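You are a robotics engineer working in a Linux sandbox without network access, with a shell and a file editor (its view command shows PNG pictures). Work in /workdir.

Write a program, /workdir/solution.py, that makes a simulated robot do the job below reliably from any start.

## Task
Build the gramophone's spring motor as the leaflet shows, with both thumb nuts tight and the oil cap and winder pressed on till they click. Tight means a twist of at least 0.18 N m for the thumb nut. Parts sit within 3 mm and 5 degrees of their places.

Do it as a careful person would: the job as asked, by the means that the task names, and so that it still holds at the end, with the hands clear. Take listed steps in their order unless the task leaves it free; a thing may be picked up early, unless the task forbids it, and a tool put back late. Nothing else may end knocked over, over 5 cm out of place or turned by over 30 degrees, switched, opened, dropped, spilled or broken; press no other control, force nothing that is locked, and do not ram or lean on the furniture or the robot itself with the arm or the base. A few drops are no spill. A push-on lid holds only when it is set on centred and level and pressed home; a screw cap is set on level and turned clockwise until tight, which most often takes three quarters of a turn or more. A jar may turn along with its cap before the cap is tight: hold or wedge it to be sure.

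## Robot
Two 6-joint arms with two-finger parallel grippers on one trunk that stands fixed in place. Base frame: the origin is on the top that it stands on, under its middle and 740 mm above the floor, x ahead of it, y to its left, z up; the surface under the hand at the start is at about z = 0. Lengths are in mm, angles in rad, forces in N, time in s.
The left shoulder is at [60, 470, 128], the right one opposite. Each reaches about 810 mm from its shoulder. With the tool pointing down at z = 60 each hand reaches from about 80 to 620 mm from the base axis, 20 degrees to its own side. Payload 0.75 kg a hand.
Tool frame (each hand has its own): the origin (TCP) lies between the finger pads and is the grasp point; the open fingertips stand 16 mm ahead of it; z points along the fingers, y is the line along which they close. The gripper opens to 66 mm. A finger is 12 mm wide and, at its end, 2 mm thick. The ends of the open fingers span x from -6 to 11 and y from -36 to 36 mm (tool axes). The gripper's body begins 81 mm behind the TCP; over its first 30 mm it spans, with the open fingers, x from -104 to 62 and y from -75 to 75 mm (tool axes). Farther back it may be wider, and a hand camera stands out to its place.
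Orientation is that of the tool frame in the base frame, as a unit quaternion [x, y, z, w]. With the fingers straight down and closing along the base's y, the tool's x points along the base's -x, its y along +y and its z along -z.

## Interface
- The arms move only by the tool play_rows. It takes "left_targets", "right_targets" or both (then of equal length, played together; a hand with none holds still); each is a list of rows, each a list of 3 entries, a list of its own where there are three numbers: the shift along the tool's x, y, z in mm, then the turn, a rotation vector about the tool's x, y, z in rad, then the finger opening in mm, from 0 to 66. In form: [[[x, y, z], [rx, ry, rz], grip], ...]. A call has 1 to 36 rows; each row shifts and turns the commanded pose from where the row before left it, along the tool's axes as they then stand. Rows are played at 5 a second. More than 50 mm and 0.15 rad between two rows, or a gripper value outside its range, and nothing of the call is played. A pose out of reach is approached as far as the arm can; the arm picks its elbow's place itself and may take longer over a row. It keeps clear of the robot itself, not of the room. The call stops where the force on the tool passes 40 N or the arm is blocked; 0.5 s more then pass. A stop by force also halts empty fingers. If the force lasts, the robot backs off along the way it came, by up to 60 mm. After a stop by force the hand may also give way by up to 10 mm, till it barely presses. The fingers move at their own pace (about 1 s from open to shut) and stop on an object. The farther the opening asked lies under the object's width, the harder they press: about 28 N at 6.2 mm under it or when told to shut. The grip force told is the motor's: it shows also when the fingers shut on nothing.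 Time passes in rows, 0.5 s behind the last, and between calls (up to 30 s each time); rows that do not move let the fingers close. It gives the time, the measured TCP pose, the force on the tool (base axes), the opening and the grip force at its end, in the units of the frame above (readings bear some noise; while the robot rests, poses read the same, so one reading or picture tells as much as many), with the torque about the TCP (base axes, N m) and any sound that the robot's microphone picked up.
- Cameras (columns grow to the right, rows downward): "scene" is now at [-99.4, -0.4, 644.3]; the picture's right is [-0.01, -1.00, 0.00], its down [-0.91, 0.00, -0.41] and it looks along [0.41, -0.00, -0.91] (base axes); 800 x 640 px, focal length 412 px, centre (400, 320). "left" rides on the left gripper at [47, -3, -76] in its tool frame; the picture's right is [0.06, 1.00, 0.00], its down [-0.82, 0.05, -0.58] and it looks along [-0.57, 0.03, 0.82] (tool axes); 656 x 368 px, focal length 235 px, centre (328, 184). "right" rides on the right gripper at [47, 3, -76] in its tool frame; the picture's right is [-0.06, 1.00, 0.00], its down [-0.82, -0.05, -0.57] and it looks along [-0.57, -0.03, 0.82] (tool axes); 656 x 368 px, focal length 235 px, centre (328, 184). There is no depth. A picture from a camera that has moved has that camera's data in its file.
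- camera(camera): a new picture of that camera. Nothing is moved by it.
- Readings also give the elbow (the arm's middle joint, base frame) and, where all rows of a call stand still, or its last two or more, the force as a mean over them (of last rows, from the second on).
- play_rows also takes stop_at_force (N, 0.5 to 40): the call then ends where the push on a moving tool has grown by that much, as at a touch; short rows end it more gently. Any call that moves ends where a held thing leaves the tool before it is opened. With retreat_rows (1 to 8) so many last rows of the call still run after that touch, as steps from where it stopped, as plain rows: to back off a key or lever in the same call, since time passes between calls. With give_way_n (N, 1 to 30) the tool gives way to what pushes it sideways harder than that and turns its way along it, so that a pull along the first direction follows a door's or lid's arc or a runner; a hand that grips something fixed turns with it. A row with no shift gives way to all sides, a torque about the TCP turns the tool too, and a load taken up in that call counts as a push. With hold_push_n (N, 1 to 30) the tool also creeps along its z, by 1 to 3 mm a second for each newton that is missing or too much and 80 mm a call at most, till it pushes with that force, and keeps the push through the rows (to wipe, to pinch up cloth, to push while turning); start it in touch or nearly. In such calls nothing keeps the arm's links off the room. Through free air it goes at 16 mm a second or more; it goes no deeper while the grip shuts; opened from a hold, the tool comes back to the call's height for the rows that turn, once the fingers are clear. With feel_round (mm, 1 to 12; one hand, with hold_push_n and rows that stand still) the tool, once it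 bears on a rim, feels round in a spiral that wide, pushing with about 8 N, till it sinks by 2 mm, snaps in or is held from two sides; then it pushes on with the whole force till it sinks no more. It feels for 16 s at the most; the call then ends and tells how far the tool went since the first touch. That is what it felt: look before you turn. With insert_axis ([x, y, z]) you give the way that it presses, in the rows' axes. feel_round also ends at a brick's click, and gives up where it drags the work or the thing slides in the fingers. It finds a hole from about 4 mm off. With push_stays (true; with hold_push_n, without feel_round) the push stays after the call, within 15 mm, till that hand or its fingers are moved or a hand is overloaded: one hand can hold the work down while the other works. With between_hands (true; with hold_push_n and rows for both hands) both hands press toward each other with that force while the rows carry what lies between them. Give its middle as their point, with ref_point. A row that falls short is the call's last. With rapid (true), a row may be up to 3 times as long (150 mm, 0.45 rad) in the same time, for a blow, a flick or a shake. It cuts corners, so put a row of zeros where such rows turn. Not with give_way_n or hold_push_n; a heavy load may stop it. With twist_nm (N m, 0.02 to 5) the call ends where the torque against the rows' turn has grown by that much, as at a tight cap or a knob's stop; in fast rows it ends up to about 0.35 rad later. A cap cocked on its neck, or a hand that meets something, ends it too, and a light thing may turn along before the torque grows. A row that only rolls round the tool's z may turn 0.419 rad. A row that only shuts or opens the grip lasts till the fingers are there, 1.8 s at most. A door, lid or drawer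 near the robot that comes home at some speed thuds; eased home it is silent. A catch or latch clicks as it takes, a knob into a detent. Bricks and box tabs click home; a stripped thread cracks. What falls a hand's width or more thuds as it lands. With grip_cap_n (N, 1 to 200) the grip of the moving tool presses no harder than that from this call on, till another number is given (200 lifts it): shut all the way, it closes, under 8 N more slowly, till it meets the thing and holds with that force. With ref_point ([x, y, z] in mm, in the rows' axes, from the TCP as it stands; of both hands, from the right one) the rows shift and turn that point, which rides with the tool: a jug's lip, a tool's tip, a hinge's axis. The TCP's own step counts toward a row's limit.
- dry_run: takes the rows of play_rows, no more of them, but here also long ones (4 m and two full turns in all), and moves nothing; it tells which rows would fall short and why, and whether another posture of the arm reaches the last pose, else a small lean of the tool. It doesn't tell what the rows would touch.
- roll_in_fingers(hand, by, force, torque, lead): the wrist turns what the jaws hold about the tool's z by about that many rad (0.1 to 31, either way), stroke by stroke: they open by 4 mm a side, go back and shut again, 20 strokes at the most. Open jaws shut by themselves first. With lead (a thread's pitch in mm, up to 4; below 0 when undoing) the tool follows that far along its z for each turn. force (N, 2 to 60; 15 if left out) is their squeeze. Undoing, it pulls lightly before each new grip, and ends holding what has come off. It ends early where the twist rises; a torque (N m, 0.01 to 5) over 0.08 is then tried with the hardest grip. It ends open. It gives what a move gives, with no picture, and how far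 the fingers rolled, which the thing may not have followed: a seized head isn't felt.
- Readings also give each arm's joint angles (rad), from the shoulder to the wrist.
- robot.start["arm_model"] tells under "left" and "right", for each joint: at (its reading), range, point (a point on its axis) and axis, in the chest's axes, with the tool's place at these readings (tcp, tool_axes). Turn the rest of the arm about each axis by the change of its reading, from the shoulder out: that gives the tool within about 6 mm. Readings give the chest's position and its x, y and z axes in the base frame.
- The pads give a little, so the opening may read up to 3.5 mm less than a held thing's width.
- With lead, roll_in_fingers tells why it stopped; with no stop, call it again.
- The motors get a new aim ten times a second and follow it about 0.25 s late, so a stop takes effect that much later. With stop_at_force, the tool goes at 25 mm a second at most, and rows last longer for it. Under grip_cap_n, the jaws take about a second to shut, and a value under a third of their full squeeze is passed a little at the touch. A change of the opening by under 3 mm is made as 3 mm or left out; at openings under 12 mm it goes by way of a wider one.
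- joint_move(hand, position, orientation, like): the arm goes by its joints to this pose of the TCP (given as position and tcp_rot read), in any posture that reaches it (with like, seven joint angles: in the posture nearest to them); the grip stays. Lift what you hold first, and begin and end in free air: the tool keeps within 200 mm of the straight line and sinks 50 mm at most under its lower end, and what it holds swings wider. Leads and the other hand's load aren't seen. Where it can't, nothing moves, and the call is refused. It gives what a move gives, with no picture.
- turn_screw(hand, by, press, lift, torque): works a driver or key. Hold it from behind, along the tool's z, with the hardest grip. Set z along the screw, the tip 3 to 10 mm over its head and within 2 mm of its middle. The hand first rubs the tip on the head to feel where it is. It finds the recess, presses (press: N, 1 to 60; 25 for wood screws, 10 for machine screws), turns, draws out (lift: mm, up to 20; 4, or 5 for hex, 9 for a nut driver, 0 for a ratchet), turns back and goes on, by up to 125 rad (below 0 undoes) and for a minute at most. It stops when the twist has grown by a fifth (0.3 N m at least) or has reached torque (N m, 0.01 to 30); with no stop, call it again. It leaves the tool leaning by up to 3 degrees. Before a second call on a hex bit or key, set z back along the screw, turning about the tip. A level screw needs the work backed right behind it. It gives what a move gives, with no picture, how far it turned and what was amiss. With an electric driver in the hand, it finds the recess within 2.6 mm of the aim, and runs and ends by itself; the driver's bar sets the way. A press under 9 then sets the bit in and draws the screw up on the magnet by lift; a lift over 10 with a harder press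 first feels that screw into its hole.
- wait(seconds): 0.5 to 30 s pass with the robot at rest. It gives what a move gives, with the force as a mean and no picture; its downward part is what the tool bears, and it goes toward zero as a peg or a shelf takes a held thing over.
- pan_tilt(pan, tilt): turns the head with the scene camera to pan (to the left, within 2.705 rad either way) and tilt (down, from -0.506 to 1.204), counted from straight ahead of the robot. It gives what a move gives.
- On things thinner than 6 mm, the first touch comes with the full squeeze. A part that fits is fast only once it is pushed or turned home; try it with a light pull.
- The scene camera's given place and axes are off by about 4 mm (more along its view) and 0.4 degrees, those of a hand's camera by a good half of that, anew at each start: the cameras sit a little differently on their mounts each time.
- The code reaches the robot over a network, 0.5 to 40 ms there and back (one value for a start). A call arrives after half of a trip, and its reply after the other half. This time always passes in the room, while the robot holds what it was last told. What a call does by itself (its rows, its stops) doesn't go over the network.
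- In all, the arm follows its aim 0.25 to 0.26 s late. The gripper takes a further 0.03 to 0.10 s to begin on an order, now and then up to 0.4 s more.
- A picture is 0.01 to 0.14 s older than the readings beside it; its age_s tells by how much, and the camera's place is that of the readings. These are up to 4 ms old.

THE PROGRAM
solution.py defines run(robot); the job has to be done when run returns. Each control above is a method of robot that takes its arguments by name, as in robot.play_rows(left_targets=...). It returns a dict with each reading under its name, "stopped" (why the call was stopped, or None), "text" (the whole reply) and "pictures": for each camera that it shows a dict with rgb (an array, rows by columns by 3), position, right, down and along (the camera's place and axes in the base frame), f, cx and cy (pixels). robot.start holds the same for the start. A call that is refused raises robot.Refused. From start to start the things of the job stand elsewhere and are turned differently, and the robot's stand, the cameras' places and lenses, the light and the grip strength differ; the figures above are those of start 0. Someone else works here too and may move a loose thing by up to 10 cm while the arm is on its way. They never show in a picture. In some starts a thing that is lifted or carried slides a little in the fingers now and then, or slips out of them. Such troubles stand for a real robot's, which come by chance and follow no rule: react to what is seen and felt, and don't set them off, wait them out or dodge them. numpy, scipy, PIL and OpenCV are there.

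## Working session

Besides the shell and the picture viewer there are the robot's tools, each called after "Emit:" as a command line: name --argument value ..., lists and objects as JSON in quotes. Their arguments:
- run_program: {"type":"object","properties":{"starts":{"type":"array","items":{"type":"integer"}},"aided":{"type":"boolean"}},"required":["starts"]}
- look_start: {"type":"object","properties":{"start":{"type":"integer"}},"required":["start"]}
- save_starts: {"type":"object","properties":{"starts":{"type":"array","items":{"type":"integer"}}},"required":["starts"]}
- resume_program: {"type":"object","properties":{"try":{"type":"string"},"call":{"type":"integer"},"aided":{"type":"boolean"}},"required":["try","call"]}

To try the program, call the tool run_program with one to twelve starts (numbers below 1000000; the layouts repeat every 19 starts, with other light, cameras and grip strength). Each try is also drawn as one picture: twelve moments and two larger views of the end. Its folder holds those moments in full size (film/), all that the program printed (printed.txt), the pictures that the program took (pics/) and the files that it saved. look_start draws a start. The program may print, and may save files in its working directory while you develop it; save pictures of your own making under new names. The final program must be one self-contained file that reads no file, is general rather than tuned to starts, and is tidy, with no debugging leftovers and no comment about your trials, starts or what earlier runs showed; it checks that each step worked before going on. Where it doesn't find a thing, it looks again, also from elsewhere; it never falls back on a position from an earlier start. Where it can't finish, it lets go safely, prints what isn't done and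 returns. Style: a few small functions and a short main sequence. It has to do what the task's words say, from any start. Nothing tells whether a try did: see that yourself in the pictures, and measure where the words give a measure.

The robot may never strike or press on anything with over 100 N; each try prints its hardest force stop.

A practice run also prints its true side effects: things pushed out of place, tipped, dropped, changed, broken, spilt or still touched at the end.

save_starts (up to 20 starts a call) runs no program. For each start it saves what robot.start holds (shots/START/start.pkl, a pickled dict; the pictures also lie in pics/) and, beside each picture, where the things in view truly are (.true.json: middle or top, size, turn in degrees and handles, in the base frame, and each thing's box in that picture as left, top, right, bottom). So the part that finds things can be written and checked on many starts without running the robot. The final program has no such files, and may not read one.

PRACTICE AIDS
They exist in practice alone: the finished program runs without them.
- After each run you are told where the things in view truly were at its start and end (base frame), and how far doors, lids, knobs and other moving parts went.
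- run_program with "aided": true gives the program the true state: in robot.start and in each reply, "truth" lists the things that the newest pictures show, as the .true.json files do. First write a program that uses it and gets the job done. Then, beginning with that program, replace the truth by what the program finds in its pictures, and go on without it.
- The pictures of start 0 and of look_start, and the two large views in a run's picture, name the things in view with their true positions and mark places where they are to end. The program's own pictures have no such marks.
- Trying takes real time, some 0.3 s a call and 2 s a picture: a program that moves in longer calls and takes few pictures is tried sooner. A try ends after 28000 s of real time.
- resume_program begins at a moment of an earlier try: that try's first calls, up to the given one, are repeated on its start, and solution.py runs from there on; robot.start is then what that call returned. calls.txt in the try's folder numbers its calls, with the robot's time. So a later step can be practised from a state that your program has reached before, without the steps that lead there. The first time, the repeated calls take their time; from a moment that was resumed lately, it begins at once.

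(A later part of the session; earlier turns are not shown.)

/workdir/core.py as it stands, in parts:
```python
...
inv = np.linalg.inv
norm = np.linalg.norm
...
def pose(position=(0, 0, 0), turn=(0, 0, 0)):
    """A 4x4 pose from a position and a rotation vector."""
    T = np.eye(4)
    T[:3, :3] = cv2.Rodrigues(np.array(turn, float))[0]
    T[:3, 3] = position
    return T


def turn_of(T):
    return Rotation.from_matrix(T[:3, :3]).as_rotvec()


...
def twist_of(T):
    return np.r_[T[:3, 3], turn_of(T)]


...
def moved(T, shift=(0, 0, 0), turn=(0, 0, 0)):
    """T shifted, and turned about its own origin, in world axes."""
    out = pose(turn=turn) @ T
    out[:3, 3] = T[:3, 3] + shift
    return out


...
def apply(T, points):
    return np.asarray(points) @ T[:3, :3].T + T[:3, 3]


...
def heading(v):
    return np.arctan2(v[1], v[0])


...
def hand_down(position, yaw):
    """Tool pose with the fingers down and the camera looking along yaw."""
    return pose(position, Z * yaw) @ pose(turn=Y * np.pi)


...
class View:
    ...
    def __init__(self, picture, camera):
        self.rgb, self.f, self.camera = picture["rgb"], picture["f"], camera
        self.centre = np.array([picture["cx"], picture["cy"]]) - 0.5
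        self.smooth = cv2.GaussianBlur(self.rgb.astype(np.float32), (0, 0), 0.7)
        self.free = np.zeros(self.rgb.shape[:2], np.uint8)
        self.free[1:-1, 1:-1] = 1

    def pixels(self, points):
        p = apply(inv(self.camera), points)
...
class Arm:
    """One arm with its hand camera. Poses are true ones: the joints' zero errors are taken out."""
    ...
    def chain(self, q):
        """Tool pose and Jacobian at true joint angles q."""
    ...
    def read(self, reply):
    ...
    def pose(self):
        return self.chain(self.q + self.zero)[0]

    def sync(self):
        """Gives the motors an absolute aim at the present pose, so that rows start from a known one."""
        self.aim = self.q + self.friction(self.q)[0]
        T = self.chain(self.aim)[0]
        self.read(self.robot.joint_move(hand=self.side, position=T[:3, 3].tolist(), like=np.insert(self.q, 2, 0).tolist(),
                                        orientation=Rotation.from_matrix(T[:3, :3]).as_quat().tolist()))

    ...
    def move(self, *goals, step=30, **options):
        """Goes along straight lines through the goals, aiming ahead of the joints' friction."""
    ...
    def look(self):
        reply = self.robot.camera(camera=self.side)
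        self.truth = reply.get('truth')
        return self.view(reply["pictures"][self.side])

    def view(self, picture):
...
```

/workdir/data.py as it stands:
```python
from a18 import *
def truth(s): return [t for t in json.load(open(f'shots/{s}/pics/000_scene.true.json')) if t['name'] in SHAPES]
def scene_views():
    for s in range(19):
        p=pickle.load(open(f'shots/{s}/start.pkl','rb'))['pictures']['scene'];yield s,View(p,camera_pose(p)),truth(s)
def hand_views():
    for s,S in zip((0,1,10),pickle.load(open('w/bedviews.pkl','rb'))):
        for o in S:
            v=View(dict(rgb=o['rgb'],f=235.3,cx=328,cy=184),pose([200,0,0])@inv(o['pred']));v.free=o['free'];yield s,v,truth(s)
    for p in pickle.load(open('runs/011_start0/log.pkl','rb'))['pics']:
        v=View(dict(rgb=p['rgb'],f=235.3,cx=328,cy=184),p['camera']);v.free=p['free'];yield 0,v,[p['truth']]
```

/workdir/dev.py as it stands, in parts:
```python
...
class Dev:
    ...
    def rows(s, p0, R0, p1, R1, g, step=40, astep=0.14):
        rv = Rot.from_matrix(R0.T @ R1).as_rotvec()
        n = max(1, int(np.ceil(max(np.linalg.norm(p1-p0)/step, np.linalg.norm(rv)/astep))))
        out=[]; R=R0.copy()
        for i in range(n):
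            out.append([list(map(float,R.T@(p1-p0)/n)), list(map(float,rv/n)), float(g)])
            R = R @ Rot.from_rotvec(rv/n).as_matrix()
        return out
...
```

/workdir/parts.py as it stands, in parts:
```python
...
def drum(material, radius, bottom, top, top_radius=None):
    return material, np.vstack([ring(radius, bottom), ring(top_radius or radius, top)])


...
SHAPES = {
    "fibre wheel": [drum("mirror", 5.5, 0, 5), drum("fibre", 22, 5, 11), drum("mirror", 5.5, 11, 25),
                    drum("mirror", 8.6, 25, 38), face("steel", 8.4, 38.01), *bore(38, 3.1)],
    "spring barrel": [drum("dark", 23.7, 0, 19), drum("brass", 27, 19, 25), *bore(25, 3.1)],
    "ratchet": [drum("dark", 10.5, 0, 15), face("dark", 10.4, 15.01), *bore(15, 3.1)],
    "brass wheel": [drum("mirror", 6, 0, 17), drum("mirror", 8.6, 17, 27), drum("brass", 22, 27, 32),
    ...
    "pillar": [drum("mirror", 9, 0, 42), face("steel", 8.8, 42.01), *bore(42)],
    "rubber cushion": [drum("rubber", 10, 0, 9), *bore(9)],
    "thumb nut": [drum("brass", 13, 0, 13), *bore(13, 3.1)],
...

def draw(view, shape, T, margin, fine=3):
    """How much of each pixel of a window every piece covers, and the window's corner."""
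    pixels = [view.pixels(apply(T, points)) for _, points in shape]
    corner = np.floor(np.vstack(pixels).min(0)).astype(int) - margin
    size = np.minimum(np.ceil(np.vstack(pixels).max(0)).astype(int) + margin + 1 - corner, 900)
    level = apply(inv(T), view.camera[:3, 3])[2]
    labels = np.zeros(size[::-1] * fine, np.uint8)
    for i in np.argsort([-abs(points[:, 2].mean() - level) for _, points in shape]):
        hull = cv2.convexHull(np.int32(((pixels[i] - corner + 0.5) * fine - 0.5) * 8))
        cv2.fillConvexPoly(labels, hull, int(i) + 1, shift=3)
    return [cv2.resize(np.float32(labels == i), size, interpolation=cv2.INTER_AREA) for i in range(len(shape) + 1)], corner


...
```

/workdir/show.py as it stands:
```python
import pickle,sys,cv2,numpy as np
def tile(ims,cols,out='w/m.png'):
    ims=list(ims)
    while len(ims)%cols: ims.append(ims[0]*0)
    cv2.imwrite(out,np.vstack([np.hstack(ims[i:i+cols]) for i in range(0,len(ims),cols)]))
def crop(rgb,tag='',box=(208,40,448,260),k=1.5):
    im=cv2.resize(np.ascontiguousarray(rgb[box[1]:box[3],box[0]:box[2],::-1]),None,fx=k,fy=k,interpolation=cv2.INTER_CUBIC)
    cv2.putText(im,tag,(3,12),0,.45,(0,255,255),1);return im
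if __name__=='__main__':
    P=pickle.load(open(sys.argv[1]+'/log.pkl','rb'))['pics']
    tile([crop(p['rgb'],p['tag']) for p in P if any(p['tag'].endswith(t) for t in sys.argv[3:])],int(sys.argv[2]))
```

View /workdir/w/m.png

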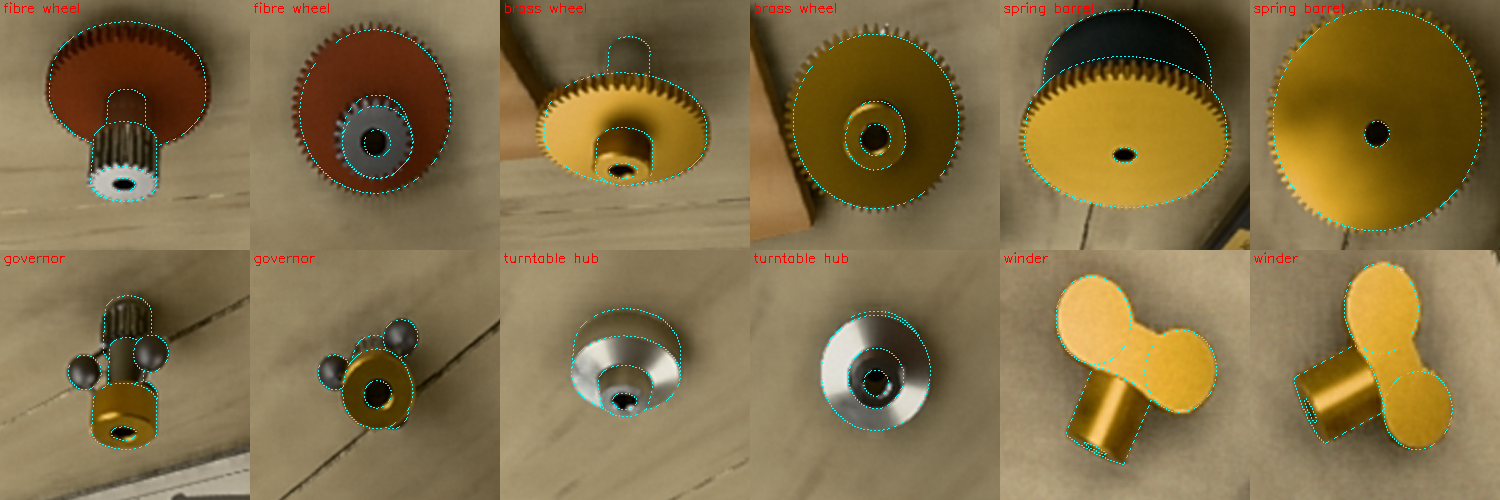

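```bash
cd /workdir && sed -i "s/true.json')) if/true.json'))['things'] if/" data.py && time python3 a20.py && cp w/m.png w/c.png
```

```text
bg h 11700 [[-0.59, -0.14, 0.07], [-0.01, 0.01, 0.06], [-0.18, -0.02, 0.02]]
bg s 17040 [[-0.38, -0.05, 0.11], [-0.01, 0.0, 0.04], [-0.11, -0.01, 0.02]]
brass h 8400 [[-1.4, -0.9, 0.18], [0.09, 0.18, 0.29], [-1.88, -1.36, -0.28]]
brass s 11400 [[-1.58, -0.8, 0.08], [0.06, 0.18, 0.34], [-1.73, -1.03, -0.12]]
cream h 420 [[-0.39, -0.14, 0.09], [-0.05, -0.02, 0.03], [-0.1, 0.03, 0.09]]
cream s 1080 [[-0.47, -0.15, 0.09], [-0.05, -0.01, 0.02], [-0.1, 0.02, 0.09]]
dark h 2400 [[-2.42, -1.68, -0.53], [-0.15, 0.06, 0.26], [-0.64, -0.1, 0.35]]
dark s 3240 [[-2.57, -1.65, -0.82], [-0.06, 0.08, 0.24], [-0.57, -0.19, 0.14]]
fibre h 900 [[-1.66, -1.27, -0.84], [0.47, 0.65, 0.74], [-1.23, -0.8, -0.19]]
fibre s 1140 [[-1.45, -1.22, -1.07], [0.49, 0.64, 0.7], [-1.07, -0.75, -0.43]]
green h 540 [[-1.41, -0.88, -0.41], [-1.04, -0.66, -0.27], [-0.59, -0.12, 0.06]]
green s 1140 [[-1.12, -0.72, -0.43], [-0.74, -0.53, -0.19], [-0.37, -0.05, 0.04]]
hole h 12000 [[-2.78, -1.98, -0.8], [-1.09, 0.1, 1.35], [-1.15, -0.19, 0.3]]
hole s 18420 [[-2.55, -1.6, -0.76], [-0.99, -0.02, 1.18], [-1.29, -0.24, 0.22]]
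mirror h 6840 [[-1.62, -0.7, -0.03], [-0.08, 0.03, 0.58], [-0.83, -0.12, 0.18]]
mirror s 8100 [[-1.54, -0.63, -0.21], [-0.06, 0.02, 0.55], [-0.77, -0.07, 0.16]]
rubber h 1500 [[-1.59, -0.94, -0.59], [0.44, 0.92, 1.06], [-0.96, -0.57, -0.15]]
rubber s 2280 [[-1.2, -0.76, -0.43], [0.36, 0.73, 0.9], [-0.58, -0.29, -0.11]]
steelfib h 900 [[-1.16, -0.15, 0.51], [-0.13, -0.07, 0.24], [-0.25, 0.19, 0.28]]
steelfib s 1140 [[-1.47, -1.04, -0.26], [-0.07, 0.1, 0.23], [-0.47, -0.01, 0.21]]
steelgov h 1920 [[-1.55, -0.85, -0.12], [-0.1, 0.0, 0.21], [-0.9, 0.05, 0.25]]
steelgov s 2400 [[-1.1, -0.56, 0.05], [-0.09, -0.02, 0.1], [-0.2, 0.08, 0.23]]
steelpil h 1740 [[-0.89, -0.13, 0.42], [-0.12, -0.08, 0.05], [-0.04, 0.21, 0.26]]
steelpil s 2280 [[-0.75, -0.06, 0.24], [-0.11, -0.08, -0.01], [0.01, 0.18, 0.24]]
steeltur h 1080 [[-1.02, -0.19, 0.56], [-0.13, -0.06, 0.14], [-0.12, 0.14, 0.26]]
steeltur s 1140 [[-1.05, -0.45, 0.43], [-0.1, -0.02, 0.14], [-0.28, 0.07, 0.21]]
white h 480 [[0.02, 0.22, 0.36], [-0.07, -0.04, -0.01], [0.05, 0.1, 0.13]]
white s 1140 [[-0.1, 0.23, 0.34], [-0.08, -0.04, -0.01], [0.02, 0.09, 0.13]]
real	0m6.619s
user	0m5.642s
sys	0m0.632s
```

View /workdir/w/c.png

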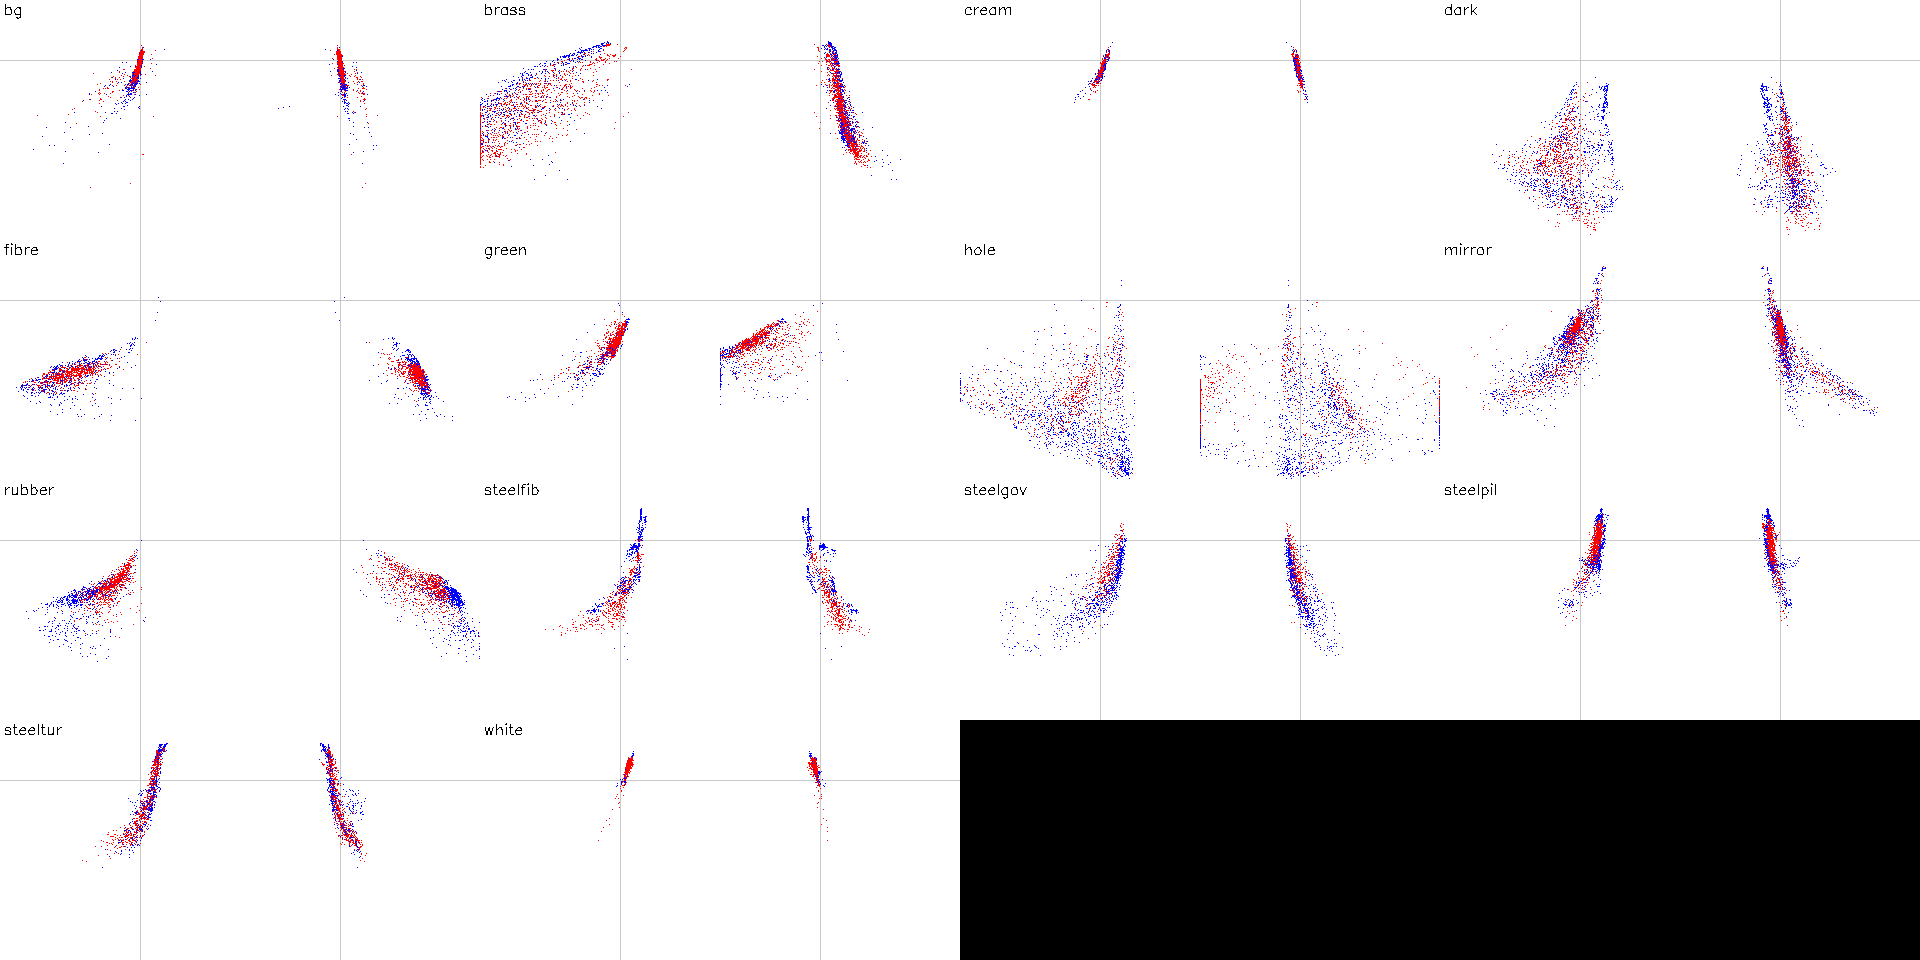

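```bash
cd /workdir && python3 - <<'E'
s=open('parts.py').read()
s=s[:s.index('def draw(')]
s=s.replace('drum("fibre"','drum("red"').replace('drum("rubber"','drum("red"')
s+='''HEIGHTS = {name: max(points[:, 2].max() for _, points in shape) for name, shape in SHAPES.items()}

# How each part may lie when it doesn't stand: the tilt of its axis in degrees.
TILTS = {"governor": [90], "brass wheel": [61], "winder": [108]}


def cloud(name):
    return np.vstack([points for _, points in SHAPES[name]])


def middle(name, T):
    return apply(T, Z * HEIGHTS[name] / 2)


def resting(name, spot, tilt, yaw):
    """The pose of a part that rests on the table or a ledge with its middle over a spot."""
    T = pose(turn=Z * yaw) @ pose(turn=X * np.radians(tilt))
    T[:3, 3] = spot - np.r_[middle(name, T)[:2], apply(T, cloud(name))[:, 2].min()]
    return T


# ---------------------------------------------------------------- finding parts

# Ranges of log brightness, redness and blueness against the table top, and how telling each material is.
MATERIALS = {
    "table": ([-0.5, -0.05, -0.10], [0.2, 0.05, 0.06], 0),
    "wood": ([-1.3, 0.14, -0.90], [0.2, 0.32, -0.12], 0),
    "brass": ([-2.0, -0.02, -9.00], [0.5, 0.19, -0.22], 1),
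    "red": ([-9.0, 0.33, -9.00], [0.0, 9.00, 9.00], 1),
    "green": ([-9.0, -9.00, -9.00], [0.0, -0.25, 9.00], 1),
    "dark": ([-9.0, -0.40, -0.20], [-0.9, 0.20, 9.00], 1),
    "hole": ([-9.0, -9.00, -9.00], [-1.1, 9.00, 9.00], 0.7),
    "steel": ([-1.7, -0.30, 0.08], [9.0, 0.15, 9.00], 1),
    "mirror": ([-1.8, -0.20, -0.50], [-0.33, 0.50, 9.00], 0.5),
    "white": ([0.13, -0.08, -0.02], [9.0, 0.04, 0.11], 1),
    "cream": ([-0.5, -0.10, 0.04], [0.4, 0.04, 0.16], 0.3),
}


def ground(view, pixels, z=0):
    """Where the rays of pixels meet the level z."""
    rays = np.concatenate([(pixels - view.centre) / view.f, np.ones_like(pixels[..., :1])], -1) @ view.camera[:3, :3].T
    return view.camera[:3, 3] + rays * (z - view.camera[2, 3]) / np.minimum(rays[..., 2:], -1e-3)


def edge_field(layers):
    """Cosine and sine of twice the edges' angle, and the edges' strength."""
    gx, gy = (np.array([cv2.Sobel(layer, -1, *d, scale=1 / 8) for layer in layers]) for d in ((1, 0), (0, 1)))
    power = (gx ** 2 + gy ** 2).sum(0) + 1e-9
    return (gx ** 2 - gy ** 2).sum(0) / power, (2 * gx * gy).sum(0) / power, np.sqrt(power)


def evidence(view):
    """For each pixel, how much it looks like each material, and the edge that runs through it."""
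    logs = np.log(view.smooth + 8)
    tones = logs @ np.float32([[1 / 3, 1, 0], [1 / 3, -1, -1], [1 / 3, 0, 1]])
    spots = ground(view, np.indices(view.free.shape)[::-1].transpose(1, 2, 0).astype(float))
    samples = tones[(view.free > 0) & (abs(spots[..., 0] - 170) < 230) & (abs(spots[..., 1]) < 600)][::13]
    if len(samples) > 100:
        table = np.median(samples[samples[:, 0] >= np.median(samples[:, 0])], 0)
        for _ in range(5):
            table = np.average(samples, 0, 1e-9 + np.exp(-0.5 * (((samples - table) / [0.2, 0.05, 0.08]) ** 2).sum(1)))
        tones = tones - np.float32(table)
    tones = tones @ np.float32([[1, 0.1, -0.27], [0, 1, 0], [0, 0, 1]])

    def likeness(low, high, _):
        inside = np.minimum(tones - np.float32(low), np.float32(high) - tones) / np.float32([0.25, 0.05, 0.07])
        return np.clip(inside + 0.5, 0, 1).prod(-1) * view.free

    plain = likeness(*MATERIALS["table"])
    shade = cv2.blur(tones * plain[..., None], (61, 61)) / (cv2.blur(plain, (61, 61))[..., None] + 0.05)
    tones = tones - shade
    maps = {name: likeness(*ranges) for name, ranges in MATERIALS.items()}
    cosine, sine, strength = edge_field(logs.transpose(2, 0, 1))
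    weight = strength / (strength + 0.08) * view.free
    return dict(maps, cosine=cosine * weight, sine=sine * weight)


def draw(view, shape, T, margin, fine=3):
    """How much of each pixel of a window every piece covers, and the window's corner."""
    pixels = [view.pixels(apply(T, points)) for _, points in shape]
    corner = np.floor(np.vstack(pixels).min(0)).astype(int) - margin
    size = np.minimum(np.ceil(np.vstack(pixels).max(0)).astype(int) + margin + 1 - corner, 700)
    level = apply(inv(T), view.camera[:3, 3])[2]
    labels = np.zeros(size[::-1] * fine, np.uint8)
    for i in np.argsort([-abs(points[:, 2].mean() - level) for _, points in shape]):
        hull = cv2.convexHull(np.int32(((pixels[i] - corner + 0.5) * fine - 0.5) * 8))
        cv2.fillConvexPoly(labels, hull, int(i) + 1, shift=3)
    return [cv2.resize(np.float32(labels == i), size, interpolation=cv2.INTER_AREA) for i in range(len(shape) + 1)], corner


def window(image, corner, size):
    return cv2.warpAffine(image, np.float32([[1, 0, -corner[0]], [0, 1, -corner[1]]]), tuple(size), flags=cv2.INTER_NEAREST)


def templates(view, name, T, scale):
    """What a part at pose T adds to each map of evidence, and the corner of the window for it."""
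    band = int(np.ceil(1 + 2.5 * scale))
    layers, corner = draw(view, SHAPES[name], T, band + 1)
    cosine, sine, strength = edge_field([cv2.GaussianBlur(layer, (0, 0), 0.7) for layer in layers])
    out, total = {}, 1e-9
    for material in {m for m, _ in SHAPES[name]}:
        inside = sum(layer for layer, (m, _) in zip(layers[1:], SHAPES[name]) if m == material)
        around = cv2.dilate(inside, cv2.getStructuringElement(cv2.MORPH_ELLIPSE, (2 * band + 1,) * 2)) - inside
        weight = MATERIALS[material][2] * inside.sum() ** 0.4
        out[material] = weight * (inside / (inside.sum() + 1e-6) - around / (around.sum() + 1e-6))
        total += weight
    out = {material: 0.5 * template / total for material, template in out.items()}
    strength *= 0.7 / strength.sum()
    return dict(out, cosine=cosine * strength, sine=sine * strength), corner


def match(view, name, T, reach):
    """Shifts a part level, by up to reach mm, to where it best explains the picture. Gives its score and pose."""
    if view.maps is None:
        view.maps = evidence(view)
    centre = middle(name, T)
    depth = apply(inv(view.camera), centre)[2]
    if depth < 40 or norm(view.pixels(centre) - view.centre) > 500:
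        return 0.0, T
    expected, corner = templates(view, name, T, view.f / depth)
    r = int(np.ceil(reach * view.f / depth))
    scores = sum(cv2.matchTemplate(window(view.maps[key], corner - r, np.array(template.shape[::-1]) + 2 * r),
                                   np.float32(template), cv2.TM_CCORR) for key, template in expected.items())
    _, score, _, peak = cv2.minMaxLoc(cv2.resize(scores, None, fx=5, fy=5, interpolation=cv2.INTER_CUBIC))
    return score, moved(T, ground(view, view.pixels(centre) + (np.array(peak) - 2) / 5 - r, centre[2]) - centre)


def refine(view, name, T, turns=(0.2, 0.1, 0.05)):
    """A finer match that also turns the part about the upright, where that makes a difference."""
    score, T = match(view, name, T, 3)
    for angle in turns if T[2, 2] < 0.99 or name in ("governor", "winder", "motor bridge") else ():
        centre = pose(middle(name, T))
        tried = [match(view, name, centre @ pose(turn=Z * a) @ inv(centre) @ T, 2) for a in (angle, -angle)]
        score, T = max(tried + [(score, T)], key=lambda m: m[0])
    return score, T


def identify(view, spot, names, reach=15):
    """The best score and pose that each of the named parts gets near a spot of the picture."""
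    out = []
    for name in names:
        upright = {"governor": (0, 0.7, 1.4), "winder": np.arange(0, 3, 0.52)}.get(name, [0])
        rests = [(0, yaw) for yaw in upright] + [(tilt, yaw) for tilt in TILTS.get(name, ()) for yaw in np.arange(0, 6.2, 0.52)]
        under = ground(view, view.pixels(spot), HEIGHTS[name] / 2) * [1, 1, 0]
        _, T = max((match(view, name, resting(name, under, *rest), reach) for rest in rests), key=lambda m: m[0])
        out.append((*refine(view, name, T), name))
    return sorted(out, key=lambda m: -m[0])
'''
open('parts.py','w').write(s)
s=open('core.py').read()
s=s.replace("        self.free[1:-1, 1:-1] = 1\n","        self.free[1:-1, 1:-1] = 1\n        self.maps = None\n")
open('core.py','w').write(s)
E
cat > a21.py <<'E'
from data import *
import time
names=[n for n in SHAPES if 'bridge' not in n];R={}
def job(a):
  src,(s,v,ts)=a;out=[]
  for t in ts:
        if t['name'] not in names: continue
        c=apply(inv(v.camera),t['centre']);px=v.pixels(np.array(t['centre']));m=30*(src=='h')
        if c[2]<30 or (src=='h' and norm(c)>260) or not(m<px[0]<v.free.shape[1]-m and m<px[1]<v.free.shape[0]-m) or not v.free[int(px[1])-m//2:int(px[1])+m//2+1,int(px[0])-m//2:int(px[0])+m//2+1].all(): continue
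        r=identify(v,np.array(t['centre']),names,10);own=[x for x in r if x[2]==t['name']][0];oth=[x for x in r if x[2]!=t['name']][0]
        out.append((src,t['name'],s,own[0],oth[0],oth[2],norm((middle(own[2],own[1])-t['centre'])[:2]),np.degrees(np.arccos(own[1][2,2]))-t['tilt']))
  return out
from multiprocessing import Pool
cv2.setNumThreads(1);t0=time.time()
O=sum(Pool(2).map(job,[('s',x) for x in scene_views()]+[('h',x) for x in list(hand_views())[::2]]),[])
for src in 'sh':
  for n in names:
    o=[x for x in O if x[0]==src and x[1]==n]
    if o: print(src,n,len(o),np.percentile([x[3] for x in o],[0,10,50]).round(2),'margin',np.percentile([x[3]-x[4] for x in o],[0,10,50]).round(2),'err',np.percentile([x[6] for x in o],[50,100]).round(1),[(x[2],x[5][:9],round(x[3],2),round(x[4],2),round(x[7])) for x in o if x[3]<x[4] or abs(x[7])>20][:5])
print(time.time()-t0)
E
OMP_NUM_THREADS=1 python3 a21.py
```

```text
s fibre wheel 19 [0.72 0.74 0.8 ] margin [0.18 0.25 0.3 ] err [ 4.3 11.1] []
s spring barrel 19 [0.69 0.84 0.93] margin [0.31 0.38 0.45] err [ 5.3 14.4] []
s ratchet 18 [0.71 0.72 0.75] margin [0.15 0.17 0.2 ] err [ 4.6 12.1] []
s brass wheel 19 [0.49 0.52 0.7 ] margin [0.09 0.14 0.31] err [ 6.4 15.4] []
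s governor 19 [0.48 0.51 0.62] margin [0.1  0.13 0.17] err [ 6.3 19.5] []
s pillar 38 [0.4  0.53 0.61] margin [0.15 0.24 0.31] err [ 5.1 12.8] []
s rubber cushion 38 [0.67 0.74 0.8 ] margin [0.24 0.3  0.37] err [ 5.  12.1] []
s thumb nut 38 [0.57 0.77 0.83] margin [0.16 0.18 0.26] err [ 5.3 12.2] []
s turntable hub 19 [0.37 0.38 0.46] margin [-0.17 -0.03  0.15] err [ 4.9 12.2] [(7, 'oil cap', 0.38, 0.48, 0), (10, 'thumb nut', 0.4, 0.4, 0), (12, 'oil cap', 0.38, 0.55, 0)]
s oil cap 19 [0.28 0.41 0.55] margin [0.11 0.21 0.34] err [ 4.9 11.5] []
s winder 19 [0.35 0.45 0.7 ] margin [-0.05  0.08  0.22] err [5.8 8.9] [(0, 'brass whe', 0.46, 0.38, -108), (1, 'brass whe', 0.56, 0.49, -108), (2, 'thumb nut', 0.45, 0.31, -108), (5, 'thumb nut', 0.35, 0.39, -108), (10, 'brass whe', 0.77, 0.41, -108)]
h fibre wheel 6 [0.52 0.57 0.62] margin [0.03 0.06 0.14] err [1.1 3.5] []
h spring barrel 2 [0.66 0.68 0.77] margin [0.34 0.36 0.42] err [1.3 2.3] []
h ratchet 6 [0.7  0.73 0.81] margin [0.16 0.23 0.39] err [1.  3.5] []
h brass wheel 4 [0.54 0.54 0.58] margin [0.04 0.06 0.16] err [1.5 4.3] []
h governor 5 [0.6  0.6  0.72] margin [0.07 0.12 0.2 ] err [4.  4.7] []
h pillar 7 [0.54 0.55 0.6 ] margin [0.12 0.15 0.23] err [1.1 4.3] []
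h rubber cushion 7 [0.88 0.88 0.92] margin [0.41 0.42 0.46] err [1.1 6.8] []
h thumb nut 5 [0.82 0.83 0.86] margin [0.35 0.36 0.45] err [1.  2.2] []
h turntable hub 5 [0.4  0.41 0.48] margin [0.03 0.06 0.16] err [1.2 3.3] []
h oil cap 2 [0.56 0.58 0.65] margin [0.43 0.44 0.48] err [1.7 2.2] []
h winder 5 [0.54 0.55 0.76] margin [0.17 0.18 0.38] err [1.  5.7] []
45.318500995635986
```

```bash
cd /workdir
cat > solution.py <<'E'
import sys,pickle,time; sys.path.insert(0,'/workdir')
from calib import *
np.set_printoptions(precision=1, suppress=True, linewidth=200)
def run(robot):
    arms=[Arm(robot,s) for s in('left','right')];out=[]
    for a in arms: a.sync();a.move(hand_down([300,a.sign*330,200],-a.sign*.8))
    def dry(a,*goals):
        T=a.chain(a.aim)[0];rows=[]
        for G in goals:
            s=inv(T)@G;rows.append([s[:3,3].tolist(),turn_of(s).tolist(),40.]);T=G
        return robot.dry_run(**{a.side+'_targets':rows})
    L,R=arms
    r=dry(L,hand_down([120,0,150],-1.57),hand_down([120,0,20],-1.57));print(r)
    f=open('dry.txt','w')
    for a,p in((L,(75,25)),(L,(100,0)),(L,(35,80)),(R,(85,-350)),(R,(130,-355)),(R,(-7,-260))):
        for yaw in (0,-1.57,1.57,-2.8):
            yaw*=a.sign
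            r=dry(a,hand_down([200,a.sign*200,160],yaw/2),hand_down([*p,160],yaw),hand_down([*p,19],yaw));print(a.side,p,yaw,r['text'],file=f)
    L.move(hand_down([130,120,110],-2.3)@pose(turn=-Y*.5));L.look()
    L.move(hand_down([200,120,110],-2.7)@pose(turn=-Y*.5));L.look()
    L.move(hand_down([200,250,130],-1.2),hand_down([200,250,130],1.)@pose(turn=-Y*.5));L.look()
    L.move(hand_down([250,250,200],-1.2))
    y=heading(np.array([230,-80,0])-L.shoulder)
    L.move(hand_down([230,-80,230],y)@pose(turn=-Y*1.75),step=40);print(L.q,L.reply['stopped'],twist_of(L.pose));L.look()
    robot.camera(camera='scene')
    for yaw in (y+1.57,y-1.57):
        r=dry(R,hand_down([230,-200,320],yaw),hand_down([230,-80,320],yaw),hand_down([230,-80,262],yaw));print('handover',yaw,r['text'],file=f)
    R.move(hand_down([230,-200,320],y+1.57),hand_down([230,-80,320],y+1.57));R.look();robot.camera(camera='scene')
    R.move(hand_down([230,-80,275],y+1.57));R.look();L.look();robot.camera(camera='scene');print(R.reply['stopped'],twist_of(R.pose))
E
```

```text
(no output)
```

Emit:
run_program --starts '[0]' --aided true

```text
start 0: the program ran to its end; ended at 27 s after 48 calls; force stops 0; side effects: none; picture: runs/012_start0/film.png
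truly, at the start (base frame, mm): fibre wheel middle [18.0, 273.0, 19.0], turned 120.0 degrees; spring barrel middle [96.0, 95.0, 13.0], turned -15.0 degrees; brass wheel middle [282.0, 345.0, 20.0], turned -173.0 degrees; ratchet middle [161.0, 238.0, 8.0], turned -18.0 degrees; governor middle [363.0, 176.0, 20.0], turned 136.0 degrees; motor bridge middle [266.0, -257.0, 27.0], turned -87.0 degrees; pillar middle [89.0, -235.0, 21.0], turned -4.0 degrees; rubber cushion middle [197.0, -339.0, 5.0], turned -19.0 degrees; pillar middle [131.0, -220.0, 21.0], turned -170.0 degrees; rubber cushion middle [388.0, -223.0, 5.0], turned -20.0 degrees; turntable hub middle [311.0, 86.0, 9.0], turned -33.0 degrees; thumb nut middle [136.0, -349.0, 7.0], turned -10.0 degrees; thumb nut middle [391.0, -21.0, 7.0], turned 88.0 degrees; oil cap middle [131.0, -309.0, 9.0], turned -166.0 degrees; winder middle [138.0, -161.0, 9.0], turned -103.0 degrees; wheel board middle [280.0, 245.0, 13.0], turned -90.0 degrees
truly, at the end (base frame, mm): fibre wheel middle [18.0, 273.0, 19.0], turned 120.0 degrees; spring barrel middle [96.0, 95.0, 13.0], turned -15.0 degrees; brass wheel middle [282.0, 345.0, 20.0], turned -173.0 degrees; ratchet middle [161.0, 238.0, 8.0], turned -18.0 degrees; motor bridge middle [266.0, -257.0, 27.0], turned -87.0 degrees; pillar middle [89.0, -235.0, 21.0], turned -4.0 degrees; rubber cushion middle [197.0, -339.0, 5.0], turned -19.0 degrees; pillar middle [131.0, -220.0, 21.0], turned -170.0 degrees; rubber cushion middle [388.0, -223.0, 5.0], turned -20.0 degrees; turntable hub middle [311.0, 86.0, 9.0], turned -33.0 degrees; thumb nut middle [136.0, -349.0, 7.0], turned -10.0 degrees; thumb nut middle [391.0, -21.0, 7.0], turned 88.0 degrees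; oil cap middle [131.0, -309.0, 9.0], turned -166.0 degrees; winder middle [138.0, -161.0, 9.0], turned -103.0 degrees; motor bed middle [200.0, 0.0, 48.0], turned -90.0 degrees; wheel board middle [280.0, 245.0, 13.0], turned -90.0 degrees
{'stopped': None, 'text': 'every row is in reach', 'every row is in reach': '', 'truth': [{'name': 'fibre wheel', 'centre': [18.0, 273.0, 19.0], 'size': [45.0, 45.0, 38.0], 'yaw': 120.0, 'tilt': 0, 'foot_top_z': [0.0, 38.0]}, {'name': 'spring barrel', 'centre': [96.0, 95.0, 13.0], 'size': [55.0, 55.0, 25.0], 'yaw': -15.0, 'tilt': 0, 'foot_top_z': [0.0, 25.0]}, {'name': 'brass wheel', 'centre': [282.0, 345.0, 20.0], 'size': [45.0, 45.0, 40.0], 'yaw': -173.0, 'tilt': 0, 'foot_top_z': [0.0, 41.0]}, {'name': 'ratchet', 'centre': [161.0, 238.0, 8.0], 'size': [22.0, 22.0, 15.0], 'yaw': -18.0, 'tilt': 0, 'foot_top_z': [0.0, 15.0]}, {'name': 'governor', 'centre': [363.0, 176.0, 20.0], 'size': [30.0, 27.0, 40.0], 'yaw': 136.0, 'tilt': 0, 'foot_top_z': [0.0, 41.0]}, {'name': 'motor bridge', 'centre': [266.0, -257.0, 27.0], 'size': [210.0, 28.0, 9.0], 'yaw': -87.0, 'tilt': 0, 'foot_top_z': [22.0, 31.0]}, {'name': 'pillar', 'centre': [89.0, -235.0, 21.0], 'size': [18.0, 18.0, 42.0], 'yaw': -4.0, 'tilt': 0, 'foot_top_z': [0.0, 42.0]}, {'name': 'rubber cushion', 'centre': [197.0, -339.0, 5.0], 'size': [20.0, 20.0, 9.0], 'yaw': -19.0, 'tilt': 0, 'foot_top_z': [0.0, 9.0]}, {'name': 'pillar', 'centre': [131.0, -220.0, 21.0], 'size': [18.0, 18.0, 42.0], 'yaw': -170.0, 'tilt': 0, 'foot_top_z': [0.0, 42.0]}, {'name': 'rubber cushion', 'centre': [388.0, -223.0, 5.0], 'size': [20.0, 20.0, 9.0], 'yaw': -20.0, 'tilt': 0, 'foot_top_z': [0.0, 9.0]}, {'name': 'turntable hub', 'centre': [311.0, 86.0, 9.0], 'size': [30.0, 30.0, 17.0], 'yaw': -33.0, 'tilt': 0, 'foot_top_z':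 [0.0, 17.0]}, {'name': 'thumb nut', 'centre': [136.0, -349.0, 7.0], 'size': [26.0, 26.0, 13.0], 'yaw': -10.0, 'tilt': 0, 'foot_top_z': [0.0, 13.0]}, {'name': 'thumb nut', 'centre': [391.0, -21.0, 7.0], 'size': [26.0, 26.0, 13.0], 'yaw': 88.0, 'tilt': 0, 'foot_top_z': [0.0, 13.0]}, {'name': 'oil cap', 'centre': [131.0, -309.0, 9.0], 'size': [16.0, 16.0, 17.0], 'yaw': -166.0, 'tilt': 0, 'foot_top_z': [0.0, 17.0]}, {'name': 'winder', 'centre': [138.0, -161.0, 9.0], 'size': [47.0, 19.0, 39.0], 'yaw': -103.0, 'tilt': 108, 'foot_top_z': [-7.0, 24.0]}, {'name': 'bridge rest', 'centre': [266.0, -257.0, 11.0], 'size': [220.0, 60.0, 22.0], 'yaw': -87.0, 'tilt': 0, 'foot_top_z': [0.0, 22.0]}], 'pictures': {}}
[ 1.1 -0.2  2.2  1.1  0.1 -1.1] None [238.2  45.  218.6   1.3   1.7  -0.8]
None [229.7 -80.  277.   -0.5   3.1  -0. ]
```

```bash
cd /workdir && cut -c1-330 runs/012_start0/dry.txt; ls runs/012_start0/pics | grep png | tr '\n' ' '; python3 - <<'E'
import glob,cv2,numpy as np
from show import *
F=sorted(glob.glob('runs/012_start0/pics/*.png'))[3:]
H=[cv2.imread(f)[::-1,::-1] for f in F if 'scene' not in f][:3]
S=[cv2.imread(f) for f in F if 'scene' in f]
cv2.imwrite('w/m.png',np.vstack([np.hstack([h[:,28:-28] for h in H]),np.hstack([s[:520,100:700] for s in S[:3]])]))
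E
```

```text
left (75, 25) 0.0 left hand would fall short: row 3 (row 3: the arm would meet the robot's body; short by 10.0 mm and 0.0 rad; no clear posture reaches the last pose from here; it does with the tool turned by [-0.262, 0.0, 0.0] rad about the base axes)
left (75, 25) -1.57 left hand would fall short: row 3 (row 3: the arm would meet the robot's body; short by 65.0 mm and 0.0 rad; no clear posture reaches the last pose from here)
left (75, 25) 1.57 left hand would fall short: row 2, 3 (row 2: joint 6 at its end (1 is at the shoulder); short by 8.0 mm and 0.035 rad; no clear posture reaches the last pose from here)
left (75, 25) -2.8 left hand would fall short: row 3 (row 3: the arm would meet the robot's body; short by 132.0 mm and 0.0 rad; no clear posture reaches the last pose from here; it does with the tool turned by [0.489, 0.175, 0.0] rad about the base axes)
left (100, 0) 0.0 every row is in reach
left (100, 0) -1.57 left hand would fall short: row 3 (row 3: the arm would meet the robot's body; short by 18.0 mm and 0.0 rad; no clear posture reaches the last pose from here; it does with the tool turned by [0.0, 0.262, 0.0] rad about the base axes)
left (100, 0) 1.57 left hand would fall short: row 3 (row 3: the arm would meet the robot's body; short by 18.0 mm and 0.0 rad; no clear posture reaches the last pose from here; it does with the tool turned by [-0.192, 0.192, 0.0] rad about the base axes)
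left (100, 0) -2.8 left hand would fall short: row 3 (row 3: the arm would meet the robot's body; short by 34.0 mm and 0.0 rad; no clear posture reaches the last pose from here; it does with the tool turned by [0.244, 0.087, 0.0] rad about the base axes)
left (35, 80) 0.0 left hand would fall short: row 3 (row 3: the arm would meet the robot's body; short by 48.0 mm and 0.0 rad; no clear posture reaches the last pose from here)
left (35, 80) -1.57 every row is in reach
left (35, 80) 1.57 left hand would fall short: row 2, 3 (row 2: joint 6 at its end (1 is at the shoulder); short by 24.0 mm and 0.087 rad; another posture of the arm reaches the last pose)
left (35, 80) -2.8 left hand would fall short: row 3 (row 3: the arm would meet the robot's body; short by 24.0 mm and 0.0 rad; no clear posture reaches the last pose from here; it does with the tool turned by [-0.489, -0.175, 0.0] rad about the base axes)
right (85, -350) -0.0 right hand would fall short: row 3 (row 3: the arm would meet the robot's body; short by 88.0 mm and 0.0 rad; no clear posture reaches the last pose from here)
right (85, -350) 1.57 right hand would fall short: row 3 (row 3: the arm would meet the robot's body; short by 87.0 mm and 0.0 rad; no clear posture reaches the last pose from here; it does with the tool turned by [-0.524, 0.0, 0.0] rad about the base axes)
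right (85, -350) -1.57 right hand would fall short: row 3 (row 3: the arm would meet the robot's body; short by 66.0 mm and 0.0 rad; no clear posture reaches the last pose from here; it does with the tool turned by [-0.524, 0.0, 0.0] rad about the base axes)
right (85, -350) 2.8 right hand would fall short: row 3 (row 3: the arm would meet the robot's body; short by 87.0 mm and 0.0 rad; no clear posture reaches the last pose from here)
right (130, -355) -0.0 right hand would fall short: row 3 (row 3: the arm would meet the robot's body; short by 82.0 mm and 0.0 rad; no clear posture reaches the last pose from here)
right (130, -355) 1.57 right hand would fall short: row 3 (row 3: the arm would meet the robot's body; short by 53.0 mm and 0.0 rad; no clear posture reaches the last pose from here; it does with the tool turned by [-0.524, 0.0, 0.0] rad about the base axes)
right (130, -355) -1.57 right hand would fall short: row 3 (row 3: the arm would meet the robot's body; short by 51.0 mm and 0.0 rad; no clear posture reaches the last pose from here; it does with the tool turned by [-0.524, 0.0, 0.0] rad about the base axes)
right (130, -355) 2.8 right hand would fall short: row 3 (row 3: the arm would meet the robot's body; short by 82.0 mm and 0.0 rad; no clear posture reaches the last pose from here)
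right (-7, -260) -0.0 every row is in reach
right (-7, -260) 1.57 every row is in reach
right (-7, -260) -1.57 right hand would fall short: row 2, 3 (row 2: joint 6 at its end (1 is at the shoulder); short by 48.0 mm and 0.157 rad; another posture of the arm reaches the last pose)
right (-7, -260) 2.8 every row is in reach
handover 0.2990310493455699 every row is in reach
handover -2.84096895065443 every row is in reach
000_left.png 000_right.png 000_scene.png 032_left.png 034_left.png 037_left.png 041_left.png 042_scene.png 046_right.png 047_scene.png 049_right.png 050_left.png 051_scene.png 
```

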